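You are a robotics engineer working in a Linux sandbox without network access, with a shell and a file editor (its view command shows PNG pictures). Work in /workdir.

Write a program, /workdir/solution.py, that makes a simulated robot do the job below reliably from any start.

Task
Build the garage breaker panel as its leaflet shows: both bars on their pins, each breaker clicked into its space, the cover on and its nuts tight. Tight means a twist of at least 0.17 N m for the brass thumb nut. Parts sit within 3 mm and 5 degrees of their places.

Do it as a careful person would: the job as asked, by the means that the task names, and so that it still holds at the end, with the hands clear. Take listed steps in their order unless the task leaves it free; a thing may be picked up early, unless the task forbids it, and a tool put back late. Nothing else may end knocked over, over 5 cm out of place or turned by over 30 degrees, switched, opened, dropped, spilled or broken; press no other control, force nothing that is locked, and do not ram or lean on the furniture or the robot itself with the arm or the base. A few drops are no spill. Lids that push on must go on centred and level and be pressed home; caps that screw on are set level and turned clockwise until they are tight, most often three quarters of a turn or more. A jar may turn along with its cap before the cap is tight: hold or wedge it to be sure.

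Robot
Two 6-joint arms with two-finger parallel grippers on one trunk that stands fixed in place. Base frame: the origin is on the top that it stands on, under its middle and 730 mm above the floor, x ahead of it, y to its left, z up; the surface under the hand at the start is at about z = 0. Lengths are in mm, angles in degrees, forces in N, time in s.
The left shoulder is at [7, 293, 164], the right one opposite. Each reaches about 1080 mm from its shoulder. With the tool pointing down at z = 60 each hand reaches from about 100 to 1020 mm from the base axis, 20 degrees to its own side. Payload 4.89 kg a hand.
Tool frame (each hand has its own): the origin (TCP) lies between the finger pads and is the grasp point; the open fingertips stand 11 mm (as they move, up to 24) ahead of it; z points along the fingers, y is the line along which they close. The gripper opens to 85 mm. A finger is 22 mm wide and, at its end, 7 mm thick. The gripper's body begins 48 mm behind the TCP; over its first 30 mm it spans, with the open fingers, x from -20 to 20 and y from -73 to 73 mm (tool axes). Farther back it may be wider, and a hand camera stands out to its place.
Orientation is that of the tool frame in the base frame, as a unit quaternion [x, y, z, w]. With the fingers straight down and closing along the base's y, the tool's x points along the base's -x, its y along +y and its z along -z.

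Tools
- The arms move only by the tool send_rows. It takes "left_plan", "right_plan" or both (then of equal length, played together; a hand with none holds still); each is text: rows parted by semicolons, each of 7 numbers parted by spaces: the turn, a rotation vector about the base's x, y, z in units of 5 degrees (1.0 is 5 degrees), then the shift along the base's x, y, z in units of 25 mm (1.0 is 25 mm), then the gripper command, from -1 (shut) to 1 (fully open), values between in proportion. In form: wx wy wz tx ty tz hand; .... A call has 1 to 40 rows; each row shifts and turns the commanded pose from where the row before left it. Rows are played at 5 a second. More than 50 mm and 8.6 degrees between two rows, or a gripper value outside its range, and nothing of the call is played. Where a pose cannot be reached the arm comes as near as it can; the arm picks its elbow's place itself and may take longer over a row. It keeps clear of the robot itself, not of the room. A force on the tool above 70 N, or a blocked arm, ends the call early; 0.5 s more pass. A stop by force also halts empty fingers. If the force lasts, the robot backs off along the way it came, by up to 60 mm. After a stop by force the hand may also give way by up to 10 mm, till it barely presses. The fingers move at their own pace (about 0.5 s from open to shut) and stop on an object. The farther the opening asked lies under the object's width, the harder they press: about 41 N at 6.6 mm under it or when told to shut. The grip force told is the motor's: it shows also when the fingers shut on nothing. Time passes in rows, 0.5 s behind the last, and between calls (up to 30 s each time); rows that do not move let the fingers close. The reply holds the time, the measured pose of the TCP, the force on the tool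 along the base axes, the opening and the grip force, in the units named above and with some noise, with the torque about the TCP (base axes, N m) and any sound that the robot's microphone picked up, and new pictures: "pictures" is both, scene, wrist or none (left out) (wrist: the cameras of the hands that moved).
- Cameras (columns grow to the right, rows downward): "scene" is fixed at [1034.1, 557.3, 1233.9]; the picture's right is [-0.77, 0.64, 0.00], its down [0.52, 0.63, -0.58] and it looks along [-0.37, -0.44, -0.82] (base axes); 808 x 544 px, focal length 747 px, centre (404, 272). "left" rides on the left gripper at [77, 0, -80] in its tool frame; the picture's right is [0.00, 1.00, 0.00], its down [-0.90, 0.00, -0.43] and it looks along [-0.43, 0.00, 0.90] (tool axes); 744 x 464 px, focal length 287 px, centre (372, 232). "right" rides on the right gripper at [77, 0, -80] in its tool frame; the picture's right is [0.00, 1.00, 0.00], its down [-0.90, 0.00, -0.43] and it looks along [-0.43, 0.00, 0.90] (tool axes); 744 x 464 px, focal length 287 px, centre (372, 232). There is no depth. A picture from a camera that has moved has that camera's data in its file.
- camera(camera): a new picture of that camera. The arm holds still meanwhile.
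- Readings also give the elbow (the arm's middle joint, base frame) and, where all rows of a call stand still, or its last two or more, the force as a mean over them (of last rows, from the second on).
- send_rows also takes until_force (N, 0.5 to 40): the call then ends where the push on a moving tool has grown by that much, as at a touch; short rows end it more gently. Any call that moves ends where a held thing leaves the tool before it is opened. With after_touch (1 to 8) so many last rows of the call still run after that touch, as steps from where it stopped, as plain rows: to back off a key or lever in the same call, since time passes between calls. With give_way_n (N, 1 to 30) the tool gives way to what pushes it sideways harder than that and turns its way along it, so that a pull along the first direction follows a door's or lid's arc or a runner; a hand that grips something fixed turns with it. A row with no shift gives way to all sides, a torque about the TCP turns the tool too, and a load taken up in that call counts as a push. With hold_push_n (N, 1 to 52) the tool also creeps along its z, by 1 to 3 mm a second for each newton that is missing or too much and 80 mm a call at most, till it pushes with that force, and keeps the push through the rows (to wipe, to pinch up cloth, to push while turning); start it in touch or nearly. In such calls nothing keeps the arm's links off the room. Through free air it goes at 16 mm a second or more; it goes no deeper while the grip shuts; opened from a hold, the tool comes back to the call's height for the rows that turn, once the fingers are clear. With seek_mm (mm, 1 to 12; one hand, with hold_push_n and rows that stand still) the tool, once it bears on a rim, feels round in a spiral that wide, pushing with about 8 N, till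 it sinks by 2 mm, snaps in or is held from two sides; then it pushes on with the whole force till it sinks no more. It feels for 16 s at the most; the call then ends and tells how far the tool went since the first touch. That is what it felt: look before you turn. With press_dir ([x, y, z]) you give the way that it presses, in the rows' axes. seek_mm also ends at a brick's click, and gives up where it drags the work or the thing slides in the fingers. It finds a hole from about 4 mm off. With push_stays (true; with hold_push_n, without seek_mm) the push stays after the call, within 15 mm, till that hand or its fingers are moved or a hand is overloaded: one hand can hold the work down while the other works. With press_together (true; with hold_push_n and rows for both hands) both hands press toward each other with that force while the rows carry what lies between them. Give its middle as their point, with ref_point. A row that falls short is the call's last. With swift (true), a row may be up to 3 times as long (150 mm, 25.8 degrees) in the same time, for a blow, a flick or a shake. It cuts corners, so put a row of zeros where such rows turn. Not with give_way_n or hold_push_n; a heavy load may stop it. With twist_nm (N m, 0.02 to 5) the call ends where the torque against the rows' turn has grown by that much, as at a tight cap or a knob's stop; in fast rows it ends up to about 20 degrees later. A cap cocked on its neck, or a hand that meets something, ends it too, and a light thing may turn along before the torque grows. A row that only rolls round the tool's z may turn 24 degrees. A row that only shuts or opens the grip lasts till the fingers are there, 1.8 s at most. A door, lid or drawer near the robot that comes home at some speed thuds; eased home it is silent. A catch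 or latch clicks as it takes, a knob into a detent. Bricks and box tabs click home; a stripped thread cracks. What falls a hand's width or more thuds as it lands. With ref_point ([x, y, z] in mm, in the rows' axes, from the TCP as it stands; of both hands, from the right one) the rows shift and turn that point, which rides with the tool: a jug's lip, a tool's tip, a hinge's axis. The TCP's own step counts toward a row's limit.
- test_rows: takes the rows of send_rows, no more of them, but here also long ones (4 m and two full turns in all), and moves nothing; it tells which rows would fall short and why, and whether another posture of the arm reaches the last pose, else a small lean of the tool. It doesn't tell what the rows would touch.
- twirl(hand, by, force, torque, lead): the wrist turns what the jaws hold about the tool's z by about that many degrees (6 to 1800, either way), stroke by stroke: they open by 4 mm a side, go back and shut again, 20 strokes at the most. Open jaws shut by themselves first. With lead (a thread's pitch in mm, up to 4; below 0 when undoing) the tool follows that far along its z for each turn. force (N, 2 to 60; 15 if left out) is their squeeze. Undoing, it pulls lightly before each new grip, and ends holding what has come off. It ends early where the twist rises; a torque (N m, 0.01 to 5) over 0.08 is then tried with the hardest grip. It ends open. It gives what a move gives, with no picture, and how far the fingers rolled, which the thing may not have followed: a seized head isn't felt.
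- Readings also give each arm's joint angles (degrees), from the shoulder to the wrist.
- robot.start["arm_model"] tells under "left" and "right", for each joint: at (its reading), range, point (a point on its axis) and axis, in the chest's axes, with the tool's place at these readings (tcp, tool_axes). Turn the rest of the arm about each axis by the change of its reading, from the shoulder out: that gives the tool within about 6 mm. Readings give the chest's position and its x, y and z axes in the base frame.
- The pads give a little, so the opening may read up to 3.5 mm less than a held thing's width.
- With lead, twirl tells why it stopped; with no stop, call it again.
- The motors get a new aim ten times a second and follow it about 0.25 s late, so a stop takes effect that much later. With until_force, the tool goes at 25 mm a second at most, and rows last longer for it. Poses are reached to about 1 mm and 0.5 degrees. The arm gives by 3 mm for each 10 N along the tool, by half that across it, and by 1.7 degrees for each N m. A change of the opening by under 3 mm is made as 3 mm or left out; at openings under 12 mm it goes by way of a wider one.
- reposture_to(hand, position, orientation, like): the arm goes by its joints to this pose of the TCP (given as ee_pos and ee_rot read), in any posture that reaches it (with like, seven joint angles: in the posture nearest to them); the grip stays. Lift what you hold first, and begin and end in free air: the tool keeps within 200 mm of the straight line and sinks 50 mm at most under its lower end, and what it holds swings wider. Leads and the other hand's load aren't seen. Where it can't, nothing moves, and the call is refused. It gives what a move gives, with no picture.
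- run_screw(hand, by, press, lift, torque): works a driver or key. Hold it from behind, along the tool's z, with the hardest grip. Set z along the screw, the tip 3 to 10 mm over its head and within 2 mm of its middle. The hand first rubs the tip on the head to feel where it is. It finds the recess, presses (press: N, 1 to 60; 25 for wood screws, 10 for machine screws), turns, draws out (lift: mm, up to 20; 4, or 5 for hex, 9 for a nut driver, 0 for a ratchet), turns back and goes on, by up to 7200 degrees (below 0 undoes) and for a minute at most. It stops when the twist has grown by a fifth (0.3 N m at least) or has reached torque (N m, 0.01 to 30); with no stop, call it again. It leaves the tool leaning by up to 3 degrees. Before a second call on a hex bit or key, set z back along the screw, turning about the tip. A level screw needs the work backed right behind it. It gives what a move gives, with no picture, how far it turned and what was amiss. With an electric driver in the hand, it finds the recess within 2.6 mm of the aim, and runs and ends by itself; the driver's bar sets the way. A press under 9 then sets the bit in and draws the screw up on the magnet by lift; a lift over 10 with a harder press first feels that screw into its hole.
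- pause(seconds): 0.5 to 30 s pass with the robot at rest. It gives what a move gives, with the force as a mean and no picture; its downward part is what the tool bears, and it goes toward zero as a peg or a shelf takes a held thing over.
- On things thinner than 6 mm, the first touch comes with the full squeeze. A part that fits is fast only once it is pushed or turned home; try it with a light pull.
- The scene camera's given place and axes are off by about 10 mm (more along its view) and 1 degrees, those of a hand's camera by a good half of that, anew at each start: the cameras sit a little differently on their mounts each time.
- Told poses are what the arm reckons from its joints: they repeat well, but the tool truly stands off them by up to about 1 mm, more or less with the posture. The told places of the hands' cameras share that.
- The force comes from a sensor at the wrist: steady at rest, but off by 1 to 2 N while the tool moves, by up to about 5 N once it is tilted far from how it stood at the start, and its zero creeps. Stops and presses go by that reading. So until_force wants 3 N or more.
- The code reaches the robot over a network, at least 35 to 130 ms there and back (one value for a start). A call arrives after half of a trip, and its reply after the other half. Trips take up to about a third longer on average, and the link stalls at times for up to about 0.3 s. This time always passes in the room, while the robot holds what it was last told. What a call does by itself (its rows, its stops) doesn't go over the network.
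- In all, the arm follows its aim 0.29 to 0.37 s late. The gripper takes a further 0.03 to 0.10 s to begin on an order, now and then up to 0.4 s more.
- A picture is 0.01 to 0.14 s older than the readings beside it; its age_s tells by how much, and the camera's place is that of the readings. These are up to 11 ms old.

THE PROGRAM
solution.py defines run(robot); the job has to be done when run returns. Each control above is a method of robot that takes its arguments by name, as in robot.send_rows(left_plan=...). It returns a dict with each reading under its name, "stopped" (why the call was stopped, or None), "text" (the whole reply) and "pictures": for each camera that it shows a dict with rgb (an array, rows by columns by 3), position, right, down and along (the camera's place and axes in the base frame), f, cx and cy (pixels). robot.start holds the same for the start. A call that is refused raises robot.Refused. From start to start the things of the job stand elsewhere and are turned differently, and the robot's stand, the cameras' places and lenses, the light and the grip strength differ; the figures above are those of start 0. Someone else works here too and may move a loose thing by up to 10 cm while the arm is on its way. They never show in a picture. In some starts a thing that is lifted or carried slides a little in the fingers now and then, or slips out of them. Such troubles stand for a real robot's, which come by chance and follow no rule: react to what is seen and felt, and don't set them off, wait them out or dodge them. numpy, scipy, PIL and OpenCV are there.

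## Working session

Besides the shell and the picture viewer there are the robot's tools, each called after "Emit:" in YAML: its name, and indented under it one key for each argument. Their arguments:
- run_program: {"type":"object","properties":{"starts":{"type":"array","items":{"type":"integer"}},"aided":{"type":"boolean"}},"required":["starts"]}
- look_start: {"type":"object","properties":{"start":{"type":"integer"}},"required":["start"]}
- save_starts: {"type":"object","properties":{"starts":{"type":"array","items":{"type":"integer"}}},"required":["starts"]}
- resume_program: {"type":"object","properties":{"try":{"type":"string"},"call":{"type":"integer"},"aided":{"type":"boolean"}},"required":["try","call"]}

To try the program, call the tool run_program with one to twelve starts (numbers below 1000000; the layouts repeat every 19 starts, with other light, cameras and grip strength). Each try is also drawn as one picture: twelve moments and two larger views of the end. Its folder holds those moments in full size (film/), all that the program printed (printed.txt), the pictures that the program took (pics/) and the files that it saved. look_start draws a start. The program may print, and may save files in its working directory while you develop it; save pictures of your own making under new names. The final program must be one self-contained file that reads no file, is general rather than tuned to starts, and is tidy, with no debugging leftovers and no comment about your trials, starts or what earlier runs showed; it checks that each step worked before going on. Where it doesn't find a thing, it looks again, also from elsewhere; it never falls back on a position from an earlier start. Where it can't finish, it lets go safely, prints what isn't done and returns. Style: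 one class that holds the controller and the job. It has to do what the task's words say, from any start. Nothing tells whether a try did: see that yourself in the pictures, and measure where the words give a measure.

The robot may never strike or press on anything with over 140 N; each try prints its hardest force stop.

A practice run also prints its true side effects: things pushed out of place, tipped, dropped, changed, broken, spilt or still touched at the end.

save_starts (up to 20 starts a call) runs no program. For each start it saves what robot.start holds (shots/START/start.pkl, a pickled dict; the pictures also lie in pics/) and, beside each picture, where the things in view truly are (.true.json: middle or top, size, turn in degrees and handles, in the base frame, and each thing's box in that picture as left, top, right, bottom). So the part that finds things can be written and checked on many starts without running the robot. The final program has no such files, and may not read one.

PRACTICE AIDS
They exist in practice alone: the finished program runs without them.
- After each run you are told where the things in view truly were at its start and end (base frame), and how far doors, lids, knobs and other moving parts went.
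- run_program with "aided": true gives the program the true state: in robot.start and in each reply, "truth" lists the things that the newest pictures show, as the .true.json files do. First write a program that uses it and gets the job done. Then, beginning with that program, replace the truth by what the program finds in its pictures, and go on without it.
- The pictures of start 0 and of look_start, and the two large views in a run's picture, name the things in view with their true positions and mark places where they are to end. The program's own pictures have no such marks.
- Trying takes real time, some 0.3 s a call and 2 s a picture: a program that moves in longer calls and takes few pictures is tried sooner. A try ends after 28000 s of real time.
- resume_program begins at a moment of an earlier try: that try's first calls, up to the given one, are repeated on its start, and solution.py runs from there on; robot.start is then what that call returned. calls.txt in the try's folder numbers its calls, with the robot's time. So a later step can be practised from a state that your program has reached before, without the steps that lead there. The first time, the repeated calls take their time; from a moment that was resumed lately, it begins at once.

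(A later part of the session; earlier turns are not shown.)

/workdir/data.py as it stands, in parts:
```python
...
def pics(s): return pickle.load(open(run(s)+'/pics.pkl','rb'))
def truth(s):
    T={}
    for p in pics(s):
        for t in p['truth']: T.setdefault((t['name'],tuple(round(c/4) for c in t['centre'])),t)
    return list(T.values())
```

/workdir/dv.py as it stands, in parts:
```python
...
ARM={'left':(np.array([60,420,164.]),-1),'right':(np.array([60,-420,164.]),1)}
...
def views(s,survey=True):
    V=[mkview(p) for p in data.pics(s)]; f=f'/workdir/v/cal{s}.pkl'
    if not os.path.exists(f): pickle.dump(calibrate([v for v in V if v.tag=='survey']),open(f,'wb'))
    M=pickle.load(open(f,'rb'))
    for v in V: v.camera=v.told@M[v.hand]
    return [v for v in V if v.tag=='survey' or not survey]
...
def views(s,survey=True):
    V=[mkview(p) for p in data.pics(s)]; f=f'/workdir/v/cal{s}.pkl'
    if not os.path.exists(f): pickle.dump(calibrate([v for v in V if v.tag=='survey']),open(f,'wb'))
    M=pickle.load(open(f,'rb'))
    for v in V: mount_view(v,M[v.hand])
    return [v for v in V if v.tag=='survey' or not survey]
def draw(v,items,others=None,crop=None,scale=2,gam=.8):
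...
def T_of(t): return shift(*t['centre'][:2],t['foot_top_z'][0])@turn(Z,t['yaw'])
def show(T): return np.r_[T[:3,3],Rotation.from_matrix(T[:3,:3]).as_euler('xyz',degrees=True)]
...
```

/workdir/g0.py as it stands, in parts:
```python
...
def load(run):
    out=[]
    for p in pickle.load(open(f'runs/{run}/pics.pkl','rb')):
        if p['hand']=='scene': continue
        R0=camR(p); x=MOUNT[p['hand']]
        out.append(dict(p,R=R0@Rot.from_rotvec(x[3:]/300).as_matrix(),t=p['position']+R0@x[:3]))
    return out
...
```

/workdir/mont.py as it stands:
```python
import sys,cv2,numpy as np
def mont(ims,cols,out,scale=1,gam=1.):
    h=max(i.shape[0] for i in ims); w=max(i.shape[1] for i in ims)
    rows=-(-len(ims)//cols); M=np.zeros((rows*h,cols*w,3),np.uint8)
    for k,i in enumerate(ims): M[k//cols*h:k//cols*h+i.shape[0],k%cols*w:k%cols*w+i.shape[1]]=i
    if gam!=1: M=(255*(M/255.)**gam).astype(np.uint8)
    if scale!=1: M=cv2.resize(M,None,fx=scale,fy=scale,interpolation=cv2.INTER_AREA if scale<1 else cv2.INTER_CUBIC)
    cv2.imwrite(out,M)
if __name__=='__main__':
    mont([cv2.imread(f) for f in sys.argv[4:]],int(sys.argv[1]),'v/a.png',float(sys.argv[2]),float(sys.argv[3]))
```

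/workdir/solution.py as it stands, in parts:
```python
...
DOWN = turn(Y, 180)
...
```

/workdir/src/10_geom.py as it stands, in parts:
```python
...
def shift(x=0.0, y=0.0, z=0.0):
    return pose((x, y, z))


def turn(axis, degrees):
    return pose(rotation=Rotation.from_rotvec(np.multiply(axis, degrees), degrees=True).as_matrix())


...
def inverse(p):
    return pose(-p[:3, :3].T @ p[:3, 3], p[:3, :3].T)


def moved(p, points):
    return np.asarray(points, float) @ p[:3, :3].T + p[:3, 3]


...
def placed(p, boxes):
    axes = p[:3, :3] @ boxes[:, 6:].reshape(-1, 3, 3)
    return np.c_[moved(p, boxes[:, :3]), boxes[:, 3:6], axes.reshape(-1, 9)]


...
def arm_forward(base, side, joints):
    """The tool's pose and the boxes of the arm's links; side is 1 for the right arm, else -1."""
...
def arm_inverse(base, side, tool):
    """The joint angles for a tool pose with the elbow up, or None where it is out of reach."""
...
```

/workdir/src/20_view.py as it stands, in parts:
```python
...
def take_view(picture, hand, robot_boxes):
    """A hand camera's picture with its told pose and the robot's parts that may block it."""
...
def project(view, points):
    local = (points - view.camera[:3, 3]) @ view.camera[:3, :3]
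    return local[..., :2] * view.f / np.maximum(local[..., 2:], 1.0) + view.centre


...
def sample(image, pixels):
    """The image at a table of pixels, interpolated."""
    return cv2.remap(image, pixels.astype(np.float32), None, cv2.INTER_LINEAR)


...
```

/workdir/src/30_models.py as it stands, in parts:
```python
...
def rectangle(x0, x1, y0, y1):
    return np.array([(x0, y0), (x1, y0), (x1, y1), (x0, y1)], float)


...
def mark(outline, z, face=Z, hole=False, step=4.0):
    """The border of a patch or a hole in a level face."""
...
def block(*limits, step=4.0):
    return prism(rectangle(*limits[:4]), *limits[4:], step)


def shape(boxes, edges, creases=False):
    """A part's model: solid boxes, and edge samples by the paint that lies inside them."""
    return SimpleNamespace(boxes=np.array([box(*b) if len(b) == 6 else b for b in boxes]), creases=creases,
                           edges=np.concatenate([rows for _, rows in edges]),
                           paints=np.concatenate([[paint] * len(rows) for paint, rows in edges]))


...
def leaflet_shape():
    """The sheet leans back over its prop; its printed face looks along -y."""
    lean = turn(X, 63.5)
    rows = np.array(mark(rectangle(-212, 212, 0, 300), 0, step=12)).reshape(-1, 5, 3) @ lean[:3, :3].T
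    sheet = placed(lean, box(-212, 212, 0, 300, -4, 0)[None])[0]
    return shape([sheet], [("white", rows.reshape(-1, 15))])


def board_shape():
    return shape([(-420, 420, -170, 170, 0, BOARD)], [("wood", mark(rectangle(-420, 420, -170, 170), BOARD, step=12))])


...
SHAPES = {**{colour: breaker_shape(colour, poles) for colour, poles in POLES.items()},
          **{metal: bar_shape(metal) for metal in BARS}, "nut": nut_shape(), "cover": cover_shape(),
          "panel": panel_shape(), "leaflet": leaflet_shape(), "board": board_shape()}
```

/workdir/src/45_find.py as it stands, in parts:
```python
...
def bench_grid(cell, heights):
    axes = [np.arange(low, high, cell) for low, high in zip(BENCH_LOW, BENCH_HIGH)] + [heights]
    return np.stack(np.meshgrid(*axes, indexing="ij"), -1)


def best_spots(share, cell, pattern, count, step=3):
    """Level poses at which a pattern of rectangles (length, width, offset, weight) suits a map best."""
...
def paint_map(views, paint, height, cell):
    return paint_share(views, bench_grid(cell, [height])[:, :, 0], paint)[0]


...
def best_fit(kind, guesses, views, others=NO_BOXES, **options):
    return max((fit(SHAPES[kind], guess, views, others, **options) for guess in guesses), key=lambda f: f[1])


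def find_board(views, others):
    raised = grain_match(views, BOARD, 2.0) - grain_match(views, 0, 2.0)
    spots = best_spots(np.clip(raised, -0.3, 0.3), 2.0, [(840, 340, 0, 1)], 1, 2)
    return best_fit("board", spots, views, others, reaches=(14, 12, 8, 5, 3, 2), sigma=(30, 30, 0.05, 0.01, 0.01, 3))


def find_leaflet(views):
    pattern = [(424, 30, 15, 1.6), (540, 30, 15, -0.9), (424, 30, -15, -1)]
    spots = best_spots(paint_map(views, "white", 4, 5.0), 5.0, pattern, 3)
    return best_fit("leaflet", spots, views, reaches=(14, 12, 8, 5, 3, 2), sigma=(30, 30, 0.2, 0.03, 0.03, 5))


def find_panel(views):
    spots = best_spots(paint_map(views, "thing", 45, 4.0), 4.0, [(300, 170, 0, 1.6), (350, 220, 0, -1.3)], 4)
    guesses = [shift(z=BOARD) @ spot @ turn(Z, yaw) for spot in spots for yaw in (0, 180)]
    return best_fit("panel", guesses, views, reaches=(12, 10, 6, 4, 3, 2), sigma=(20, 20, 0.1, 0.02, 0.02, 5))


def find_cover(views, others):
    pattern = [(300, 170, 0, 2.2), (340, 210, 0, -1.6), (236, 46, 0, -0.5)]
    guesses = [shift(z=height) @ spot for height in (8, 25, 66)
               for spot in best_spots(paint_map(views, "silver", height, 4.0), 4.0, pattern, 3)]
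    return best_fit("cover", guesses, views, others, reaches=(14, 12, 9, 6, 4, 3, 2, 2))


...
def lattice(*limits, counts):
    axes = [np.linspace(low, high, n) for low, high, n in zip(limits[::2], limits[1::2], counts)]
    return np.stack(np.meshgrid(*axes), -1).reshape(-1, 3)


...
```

```bash
cd /workdir && python - <<'E'
s=open('src/30_models.py').read()
s=s.replace('''    return shape([(-420, 420, -170, 170, 0, BOARD)], [("wood", mark(rectangle(-420, 420, -170, 170), BOARD, step=12))])''','''    slab = (-419, 419, -169, 169, 0, BOARD)
    return shape([slab], [("wood", block(*slab, step=12))], creases=True)''')
open('src/30_models.py','w').write(s)
E
cat > /tmp/t.py <<'E'
from dv import *
ims=[]
for s in range(19):
    V=views(s); tr=data.truth(s); t0=time.time()
    P=T_of([t for t in tr if 'garage' in t['name']][0]); C=T_of([t for t in tr if 'cover' in t['name']][0])
    O=np.concatenate([placed(P,SHAPES['panel'].boxes),placed(C,SHAPES['cover'].boxes)])
    B,q=find_board(V,O); L,ql=find_leaflet(V)
    print(s,'fit',show(inverse(C)@B)[[0,1,5]],round(q,2),'leaflet',show(L)[[0,1,5]],show(inverse(B)@L)[[0,1,5]],round(ql,2))
    if s in (7,16,0): ims+= [cv2.cvtColor((paint_map(V,'white',4,3.)*255).astype(np.uint8),cv2.COLOR_GRAY2BGR),draw(V[7],[(SHAPES['leaflet'],L)],scale=1)]
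mont(ims,2,'v/a.png',.8)
E
python - < /tmp/t.py 2>&1 | tail -40
```

```text
0 fit [  0.78 305.11 -90.06] 0.27 leaflet [293.2   54.44  78.69] [ 44.3  241.07 -11.25] 0.44
1 fit [ -1.7  305.78 -89.57] 0.37 leaflet [348.4  -80.07  98.8 ] [-43.46 237.8    7.37] 0.5
2 fit [ -1.43 304.51 -89.58] 0.3 leaflet [321.02  31.18  94.97] [ 22.7  275.48   1.55] 0.48
3 fit [ -2.18 304.68 -89.72] 0.37 leaflet [309.25 112.53  79.68] [ 84.27 234.68  -9.6 ] 0.56
4 fit [  1.36 305.05 -90.23] 0.35 leaflet [305.57 -42.03  89.06] [ -2.83 223.74   0.29] 0.43
5 fit [  2.27 305.54 -90.26] 0.36 leaflet [383.42 -40.24  78.87] [-62.49 249.48 -11.87] 0.44
6 fit [ -2.17 305.38  90.41] 0.33 leaflet [598.08 -76.51 -90.38] [ -43.63 -222.88 -178.79] 0.46
7 fit [  0.05 305.08 -90.02] 0.4 leaflet [768.   547.9    0.02] [ 538.05 -232.89  -89.96] 0.31
8 fit [  2.04 305.29 -90.52] 0.32 leaflet [301.79  30.45  89.29] [ -9.16 219.67   0.81] 0.53
9 fit [  0.41 305.01 -89.98] 0.27 leaflet [387.62 -54.02  81.5 ] [-63.93 246.99  -8.52] 0.41
10 fit [  0.84 304.76 -90.04] 0.32 leaflet [381.93  77.65  96.9 ] [ 67.24 252.28   6.94] 0.39
11 fit [ -1.64 306.09 -89.85] 0.31 leaflet [306.16  35.23  92.52] [  8.02 222.16   4.37] 0.57
12 fit [ -0.72 304.31 -90.06] 0.36 leaflet [298.1   16.68  85.75] [  5.72 237.64  -4.19] 0.58
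13 fit [ -0.39 305.57 -89.95] 0.33 leaflet [323.15   7.98  91.35] [ -1.25 212.24   1.3 ] 0.47
14 fit [ -3.46 304.59 -89.63] 0.39 leaflet [287.36 -22.61  98.83] [-38.67 240.37   9.46] 0.6
15 fit [  0.85 306.17 -90.2 ] 0.37 leaflet [320.22  17.62  93.09] [-16.39 204.53   2.29] 0.52
16 fit [  0.02 304.21 -90.23] 0.32 leaflet [306.59 105.13  85.94] [ 68.45 180.58  -2.83] 0.34
17 fit [  1.33 305.28 -90.1 ] 0.33 leaflet [361.    44.19  84.41] [ 41.09 218.74  -5.5 ] 0.46
18 fit [ -0.04 304.74 -90.08] 0.3 leaflet [299.45  28.11  86.38] [-32.67 243.24  -0.54] 0.5
```

View /workdir/v/a.png

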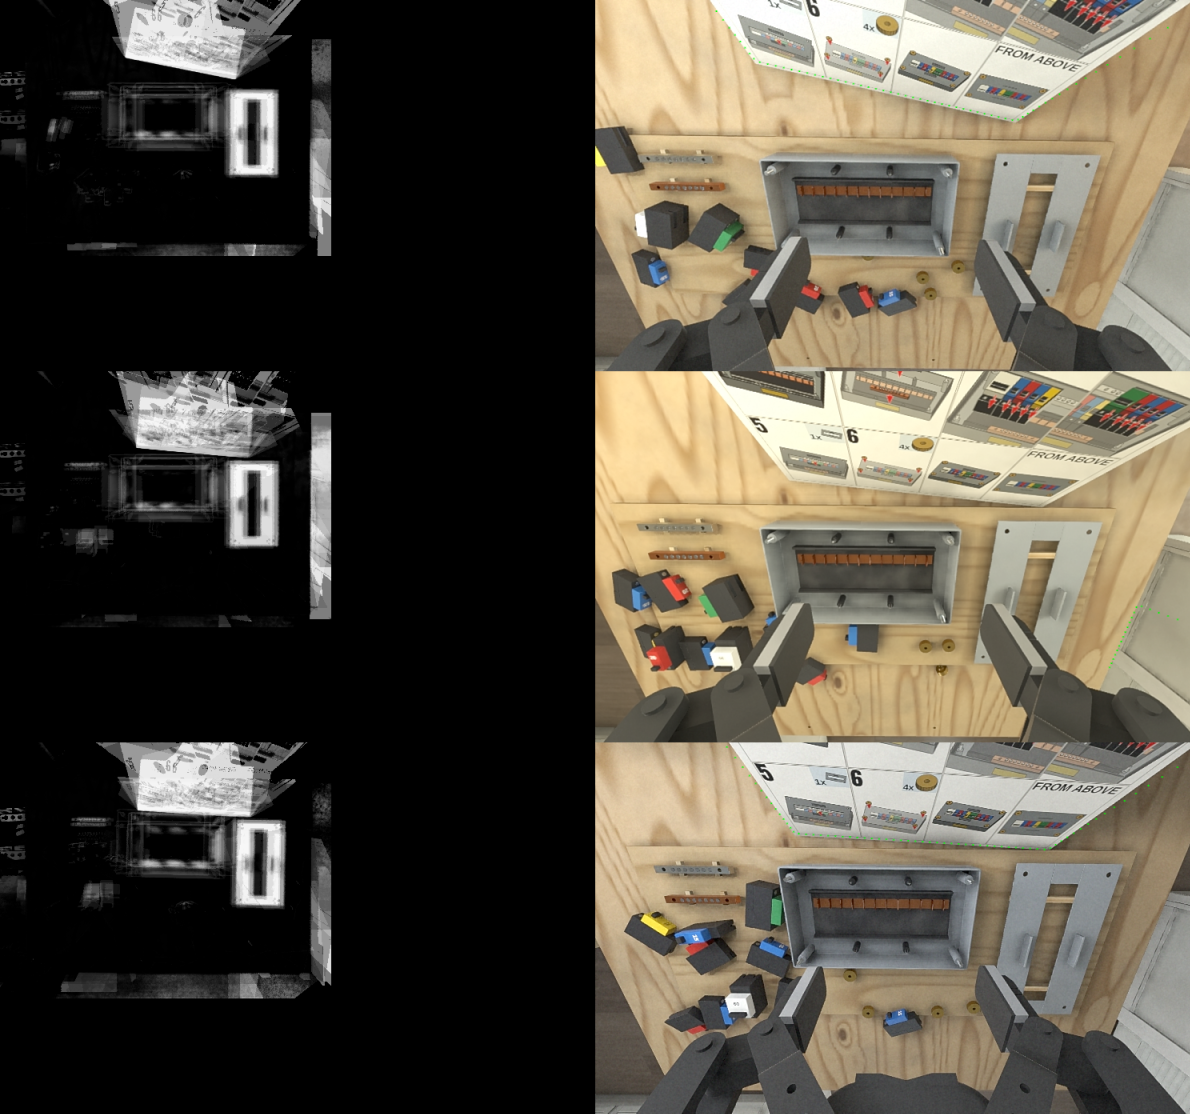

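```bash
cd /workdir && python - <<'E'
s=open('src/45_find.py').read()
a=s.index('def find_leaflet'); b=s.index('def find_panel')
s=s[:a]+'''def find_leaflet(views, board):
    pattern = [(424, 40, 20, 1.6), (540, 40, 20, -0.9), (424, 30, -15, -1), (424, 100, 70, 0.5)]
    beside = abs(moved(inverse(board), bench_grid(5.0, [0])[:, :, 0])[..., :2]) > (480, 160)
    spots = best_spots(paint_map(views, "white", 4, 5.0) * (beside[..., 1] & ~beside[..., 0]), 5.0, pattern, 2)
    return best_fit("leaflet", [spot @ shift(x) for spot in spots for x in (-50, -25, 0, 25, 50)], views,
                    reaches=(14, 12, 8, 5, 3, 2), sigma=(30, 30, 0.2, 0.03, 0.03, 5))


'''+s[b:]
open('src/45_find.py','w').write(s)
E
cat > /tmp/t.py <<'E'
from dv import *
ims=[]; W={}
for s in range(19):
    V=views(s); tr=data.truth(s); t0=time.time()
    P=find_panel(V)[0]; O=placed(P,SHAPES['panel'].boxes); C=find_cover(V,O)[0]
    O=np.concatenate([O,placed(C,SHAPES['cover'].boxes)])
    B,q=find_board(V,O); L,ql=find_leaflet(V,B); W[s]=dict(panel=P,cover=C,board=B,leaflet=L)
    print(s,'cover->board',show(inverse(C)@B)[[0,1,5]],'panel',show(inverse(B)@P)[[0,1,5]],'leaflet',show(L)[[0,1,5]],round(ql,2),round(time.time()-t0))
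    st=pickle.load(open(f'shots/{s}/start.pkl','rb'))['pictures']['scene']
    v=take_view(st,'scene',NO_BOXES)
    g=np.stack(np.meshgrid(np.arange(-230,230,1.7),np.arange(320,-20,-1.7),[0.]),-1)[:,:,0]
    ims.append(sample(v.rgb,project(v,moved(L@turn(X,63.5),g)))[:,:,::-1].copy())
pickle.dump(W,open('v/fixed.pkl','wb'))
mont(ims,5,'v/a.png',1)
E
python - < /tmp/t.py 2>&1 | tail -40
```

```text
0 cover->board [  -0.12 -305.03   89.99] panel [-0.34 59.87  0.01] leaflet [293.2   54.44  78.69] 0.44 7
1 cover->board [  -0.46 -304.58   89.98] panel [-0.15 59.5   0.03] leaflet [348.4  -80.07  98.8 ] 0.5 8
2 cover->board [  -0.56 -304.96   89.98] panel [-0.23 59.52  0.03] leaflet [321.02  31.22  94.97] 0.48 8
3 cover->board [   0.22 -304.94   90.  ] panel [-0.37 60.19  0.01] leaflet [309.25 112.53  79.68] 0.56 7
4 cover->board [  0.   304.67 -90.01] panel [-0.31 59.93  0.01] leaflet [305.68 -34.58  89.04] 0.46 7
5 cover->board [  -0.59 -304.53   89.98] panel [-0.2  59.42  0.01] leaflet [383.31 -40.81  78.86] 0.44 8
6 cover->board [  0.03 304.94  89.98] panel [  -0.08  -59.94 -179.99] leaflet [598.07 -76.69 -90.37] 0.47 8
7 cover->board [  -0.14 -304.55   89.98] panel [-0.12 59.98  0.03] leaflet [343.85 100.14  84.64] 0.38 8
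8 cover->board [  -0.03 -304.86   89.97] panel [-0.17 60.08  0.  ] leaflet [301.79  30.45  89.29] 0.53 7
9 cover->board [  -1.15 -304.76   89.94] panel [ 45.03  91.18 175.13] leaflet [387.58 -54.42  81.49] 0.41 8
10 cover->board [  -0.76 -304.86   89.99] panel [ -2.3   68.24 173.3 ] leaflet [381.92  77.68  96.9 ] 0.4 8
11 cover->board [   0.19 -305.29   90.01] panel [ 0.06 60.07 -0.02] leaflet [306.16  35.23  92.52] 0.57 7
12 cover->board [   0.3  -304.76   90.  ] panel [-0.55 60.17  0.02] leaflet [298.1   16.71  85.75] 0.58 7
13 cover->board [   0.01 -304.89   89.99] panel [ 0.16 59.88 -0.04] leaflet [323.15   7.97  91.35] 0.47 8
14 cover->board [   0.28 -305.21   89.98] panel [-0.29 60.22  0.02] leaflet [287.35 -22.56  98.83] 0.6 7
15 cover->board [   0.14 -305.06   90.  ] panel [ 0.36 59.98 -0.02] leaflet [320.22  17.6   93.09] 0.52 7
16 cover->board [ -0.1  305.48 -90.04] panel [-0.8  60.32  0.  ] leaflet [306.6  105.13  85.94] 0.34 7
17 cover->board [  -0.43 -304.86   89.99] panel [-0.33 59.69  0.01] leaflet [361.    44.19  84.41] 0.46 7
18 cover->board [ -0.11 304.81 -90.03] panel [-0.44 60.03 -0.02] leaflet [299.45  28.11  86.38] 0.5 7
```

View /workdir/v/a.png

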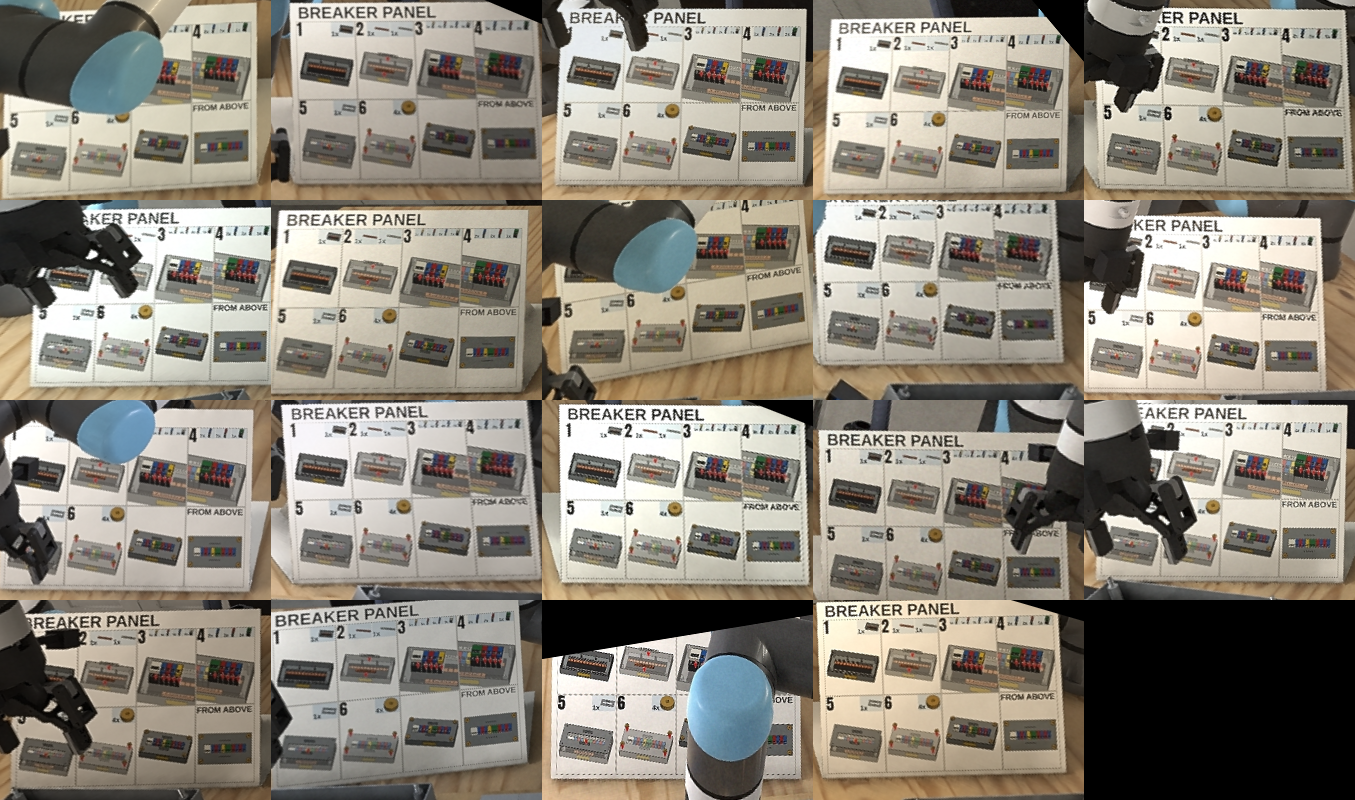

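```bash
cd /workdir && cat > /tmp/t.py <<'E'
from dv import *
W=pickle.load(open('v/fixed.pkl','rb')); ims=[]
for s in (7,16,9,10,0,14):
    V=views(s); L=W[s]['leaflet']
    L2,q=fit(SHAPES['leaflet'],L,V,reaches=(20,16,14,12,8,5,3,2),sigma=(30,30,20,5,5,5))
    print(s,show(L),show(L2),q)
    if s in (7,16): ims+=[draw(V[k],[(SHAPES['leaflet'],L),(SHAPES['leaflet'],L2)],scale=1) for k in (7,13)]
mont(ims,2,'v/a.png',1)
E
python - < /tmp/t.py 2>&1 | tail -40
```

```text
7 [343.85 100.14   0.22  -0.    -0.    84.64] [345.83 100.28   4.31  -4.22   0.15  84.76] 0.5586885073421084
16 [306.6  105.13   0.08  -0.     0.01  85.94] [307.6  105.16   4.19  -3.71  -0.06  86.2 ] 0.46353215896093325
9 [387.58 -54.42   0.45  -0.    -0.    81.49] [389.05 -53.93   4.29  -3.9   -0.15  81.43] 0.6807725124871243
10 [381.92  77.68   0.32  -0.01  -0.    96.9 ] [383.42  78.09   4.58  -3.78  -0.06  96.91] 0.696737666856668
0 [293.2   54.44   0.31  -0.     0.    78.69] [295.57  53.7    4.78  -4.09   0.08  78.73] 0.6647426307101602
14 [287.35 -22.56   0.55  -0.    -0.    98.83] [288.67 -23.28   3.11  -3.83  -0.16  98.7 ] 0.771322756066815
```

View /workdir/v/a.png

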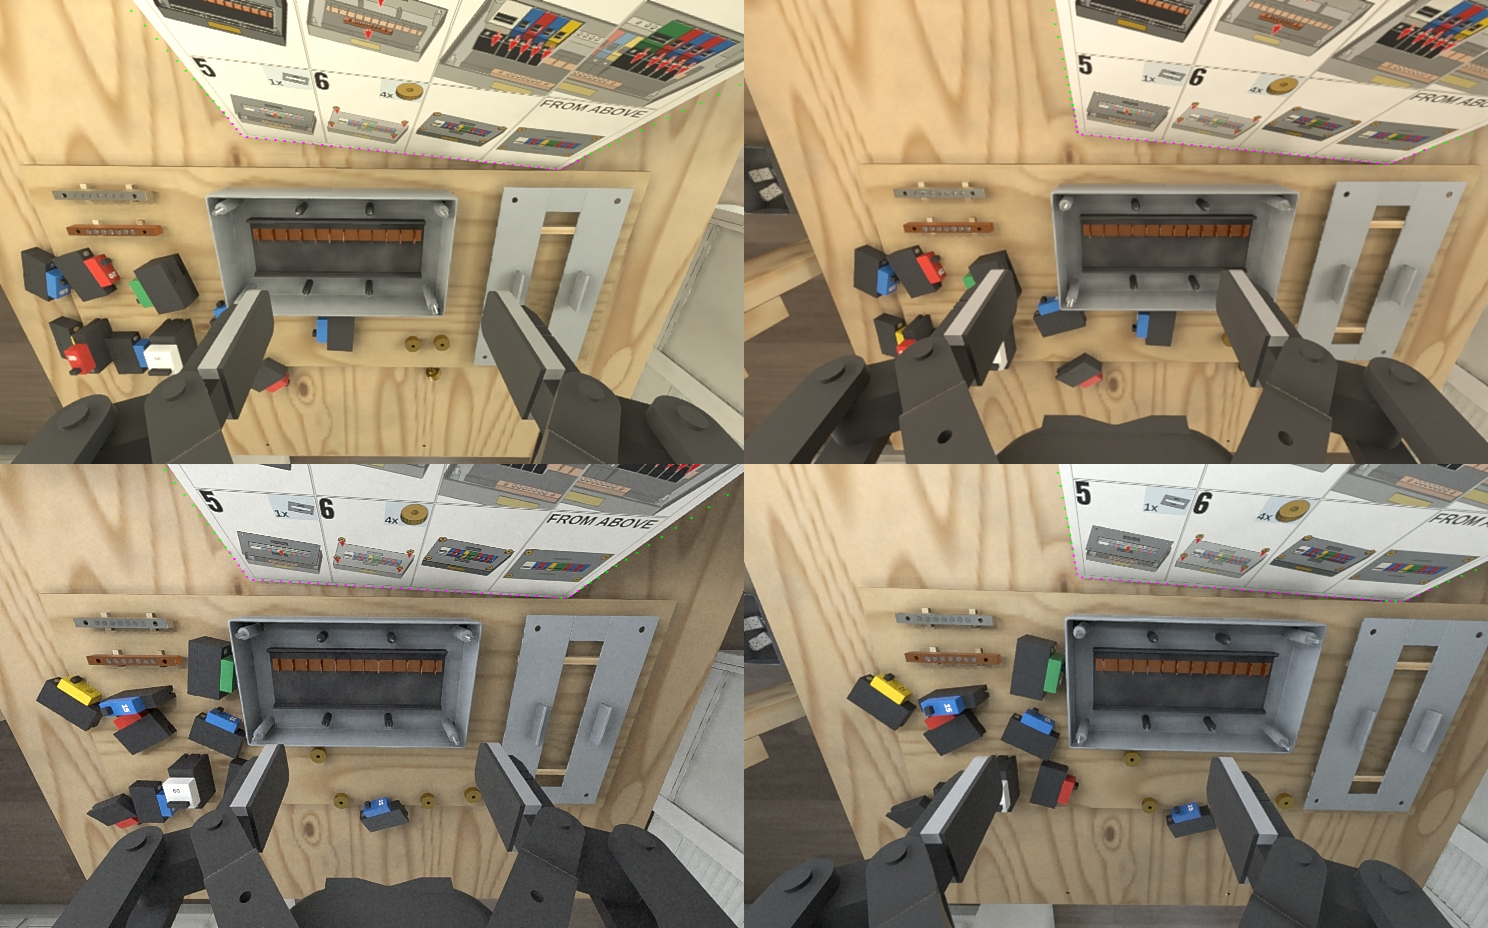

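```bash
cd /workdir && sed -i 's/    lean = turn(X, 63.5)/    lean = shift(z=4) @ turn(X, 60)/; s/    rows = np.array(mark(rectangle(-212, 212, 0, 300), 0, step=12)).reshape(-1, 5, 3) @ lean\[:3, :3\].T/    rows = np.array(mark(rectangle(-212, 212, 0, 300), 0, step=12)).reshape(-1, 5, 3) @ lean[:3, :3].T\n    rows[:, 0] += lean[:3, 3]/' src/30_models.py && grep -n -A8 "def leaflet_shape" src/30_models.py; grep -h -i "leant" runs/009*/printed.txt runs/010*/printed.txt | cut -c1-400; cat > /tmp/t.py <<'E'
from dv import *
W=pickle.load(open('v/fixed.pkl','rb'))
for s in range(19):
    W[s]['leaflet'],q=find_leaflet(views(s),W[s]['board']); print(round(q,2),end=' ')
pickle.dump(W,open('v/fixed.pkl','wb'))
E
python - < /tmp/t.py; cat solution.py | tail -32
```

```text
106:def leaflet_shape():
107-    """The sheet leans back over its prop; its printed face looks along -y."""
108-    lean = shift(z=4) @ turn(X, 60)
109-    rows = np.array(mark(rectangle(-212, 212, 0, 300), 0, step=12)).reshape(-1, 5, 3) @ lean[:3, :3].T
110-    rows[:, 0] += lean[:3, 3]
111-    sheet = placed(lean, box(-212, 212, 0, 300, -4, 0)[None])[0]
112-    return shape([sheet], [("white", rows.reshape(-1, 15))])
113-
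114-
 r [ 814.5 -152.9  130.8] err [ -3.73 -11.9   24.45] [ 0.23 -0.71 -0.02] F [-0.1, 0.3, 1.4] [-0.02, -0.08, -0.01] w 85.3 0.0 63.4 ['the right upper arm leant on something, up to 95 N', 'hardest press of base, trunk or arm so far: 91 N', 'stops so far: 1', 'stopped in row 17 (right hand): the arm was blocked (upper arm on something outside); the commanded pose is now the measured one']
 l [759.3  43.8 129.9] err [ 0.07  8.8  13.55] [ 0.34 -0.48 -0.03] F [0.3, -0.3, -0.5] [0.07, 0.08, -0.02] w 85.1 0.1 67.4 ['the left upper arm leant on something, up to 70 N', 'hardest press of base, trunk or arm so far: 70 N', 'stops so far: 1', 'stopped in row 18 (left hand): the arm was blocked (upper arm on something outside); the commanded pose is now the measured one']
 l [648.8 288.9 312. ] err [-1.2 -1.1  2. ] [-0.06  0.05 -0.22] F [-1.3, 0.2, -0.6] [0.02, -0.08, 0.02] w 85.2 0.0 10.9 ['the left upper arm leant on something, up to 57 N', 'hardest press of base, trunk or arm so far: 57 N']
 l [772.1   6.2 113.3] err [-0.49 -0.8   2.05] [ 0.11 -0.23  0.  ] F [0.3, 0.5, -0.2] [-0.05, 0.04, -0.02] w 85.2 0.1 65.5 ['the left upper arm leant on something, up to 49 N', 'hardest press of base, trunk or arm so far: 48 N']
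0.65 0.71 0.72 0.78 0.55 0.7 0.66 0.53 0.71 0.67 0.68 0.79 0.8 0.72 0.75 0.72 0.46 0.69 0.76     def look(s,h,C,yaw,tilt,dist,roll=0,px=(0,-.2)):
        T=turn(Z,yaw)@turn(Y,tilt)@turn(X,roll)@DOWN@CAMERA_MOUNT
        T[:3,3]=np.array(C)-unit(T[:3,:3]@[px[0],px[1],1])*dist
        s.travel(h,T@inverse(CAMERA_MOUNT),still=2); return s.cam(h)
    def truth(s,r,*names):
        for t in r.get('truth') or []:
            if any(n in t['name'] for n in names): print('   truth',t['name'],t['centre'],t['yaw'],t['tilt'],t['foot_top_z'])
    def save(s): pickle.dump(s.pics,open('pics.pkl','wb'))
def at(x,y,z,yaw=0): return shift(x,y,z)@turn(Z,yaw)@DOWN
def run(robot):
    b=D(robot)
    try:
        for h in HANDS:
            b.pics.append(dict(robot.start['pictures'][h],tag='survey',hand=h,truth=robot.start['truth'],tools={k:b.tool(k) for k in HANDS},widths={k:85. for k in HANDS}))
        park={h:at(480,s*430,380) for h,s in (('left',1),('right',-1))}
        for h in sorted(HANDS,key=lambda h:-abs(b.aim[h][1,3])):
            T=b.aim[h].copy(); T[2,3]=380; b.go(h,T); b.travel(h,park[h])
        for h,s in (('left',1),('right',-1)):
            for x,y,yaw,tilt in ((430,300,0,10),(650,290,0,32),(560,330,-80,0),(600,30,0,22),(540,40,80,5),(380,60,0,5)):
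                b.travel(h,shift(x,s*y,310)@turn(Z,s*yaw)@turn(Y,tilt)@DOWN,still=2); b.cam(h,'survey')
            b.travel(h,park[h])
        T={(t['name'],tuple(t['centre'])):t for p in b.pics for t in p['truth']}.values()
        for t in T:
            if ('nut' in t['name'] or 'white' in t['name']) and t['centre'][0]<745:
                c=t['centre']; h='left' if c[1]>0 else 'right'
                if c[0]<300: views=((70*(1 if h=='left' else -1),15,230),)
                else: views=((0,0,190),) if 'nut' in t['name'] else ((-40,10,240),(50,10,240))
                for yaw,tilt,dist in views:
                    try: b.look(h,c,yaw,tilt,dist); b.pics[-1]['tag']=t['name']
                    except TypeError: print('no ik')
                b.travel(h,park[h])
    finally: b.save()
```

```bash
cd /workdir && cat > /tmp/t.py <<'E'
from dv import *
W=pickle.load(open('v/fixed.pkl','rb'))
def upper(h,T):
    base,side=ARM[h]; j=arm_inverse(base,side,T)
    L=arm_forward(base,side,j)[1]
    b=L[0]; ax=b[6:].reshape(3,3)[:,2]
    return j,b[:3]-ax*b[5],b[:3]+ax*b[5],L
def dist(s,h,T):
    j,a,b,L=upper(h,T); F=W[s]['leaflet']@shift(z=4)@turn(X,60)
    g=moved(F,lattice(-212,212,0,300,0,0,counts=(107,76,1)))
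    t=np.clip((g-a)@(b-a)/((b-a)@(b-a)),0,1); d=np.linalg.norm(g-a-t[:,None]*(b-a),axis=1); k=d.argmin()
    return j,round(d[k],1),round(t[k]*425),g[k],moved(inverse(F),g[k])
for s,h,p,tilt,yaws in ((1,'right',(814.5,-152.9,130.8),10,(-40,50)),(3,'left',(759.3,43.8,129.9),10,(-40,50)),(16,'left',(648.8,288.9,312),32,(0,)),(18,'left',(772.1,6.2,113.3),0,(0,))):
    for yaw in yaws:
        print(s,yaw,*dist(s,h,shift(*p)@turn(Z,yaw)@turn(Y,tilt)@DOWN))
print('no contact:')
R=[]
for s in range(19):
    for p in data.pics(s):
        h=p['hand']; r=dist(s,h,p['tools'][h]); R.append((r[1],s,h,p['tag'],r[2],r[4][:2]))
for r in sorted(R,key=lambda r:r[0])[:14]: print(*r)
E
python - < /tmp/t.py
```

```text
1 -40 [ 7.6  49.77 48.67 91.66 82.63 47.16] 43.7 206 [ 225.53 -257.24  263.77] [-156.  300.   -0.]
1 50 [ 11.74  52.47  43.39  87.98  96.17 -37.83] 40.1 216 [ 223.71 -245.38  263.77] [-144.  300.   -0.]
3 -40 [ 19.63  52.2   43.65  86.46  93.46 -20.08] 29.3 201 [180.92 233.55 264.01] [ 96. 300.   0.]
3 50 [15.75 46.64 55.19 97.69 80.89 65.42] 41.3 189 [183.06 245.35 264.01] [108. 300.   0.]
16 0 [-0.23 35.05 46.4  49.45 90.12 -0.2 ] 31.5 144 [168.71 278.65 263.75] [164. 300.   0.]
18 0 [ 20.8   50.62  50.9  101.52  90.    20.8 ] 26.3 189 [164.37 236.94 263.81] [200. 300.  -0.]
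no contact:
4.8 2 left brass thumb nut 181 [212. 268.]
23.9 2 left brass thumb nut 167 [212. 288.]
26.7 18 left brass thumb nut 189 [200. 300.]
29.5 3 left brass thumb nut 196 [100. 300.]
31.4 16 left survey 144 [164. 300.]
32.6 4 right survey 134 [-212.  300.]
35.7 8 left brass thumb nut 166 [212. 300.]
36.3 1 right brass thumb nut 211 [-152.  300.]
38.2 4 right brass thumb nut 158 [-212.  300.]
39.9 9 right white double breaker 196 [-212.  300.]
43.4 8 left survey 136 [212. 300.]
44.1 18 left survey 141 [212. 300.]
44.3 11 left survey 132 [212. 300.]
44.3 14 right survey 146 [-212.  300.]
```

```bash
cd /workdir && ls runs/009_start2; for s in 009_start2 009_start4 009_start8 009_start9; do echo == $s; cut -c1-330 runs/$s/printed.txt; done; tail -12 runs/009_start2/calls.txt | cut -c1-200
```

```text
calls.txt
film
film.png
pics
pics.pkl
printed.txt
solution.py
== 009_start2
== 009_start4
== 009_start8
== 009_start9
30 46.8 s send_rows
31 50.6 s send_rows
32 50.7 s camera
33 54.0 s send_rows
34 54.2 s camera
35 58.2 s send_rows
36 62.3 s send_rows
37 62.4 s camera
38 66.3 s send_rows
39 70.9 s send_rows
40 71.0 s camera
41 75.2 s send_rows
```

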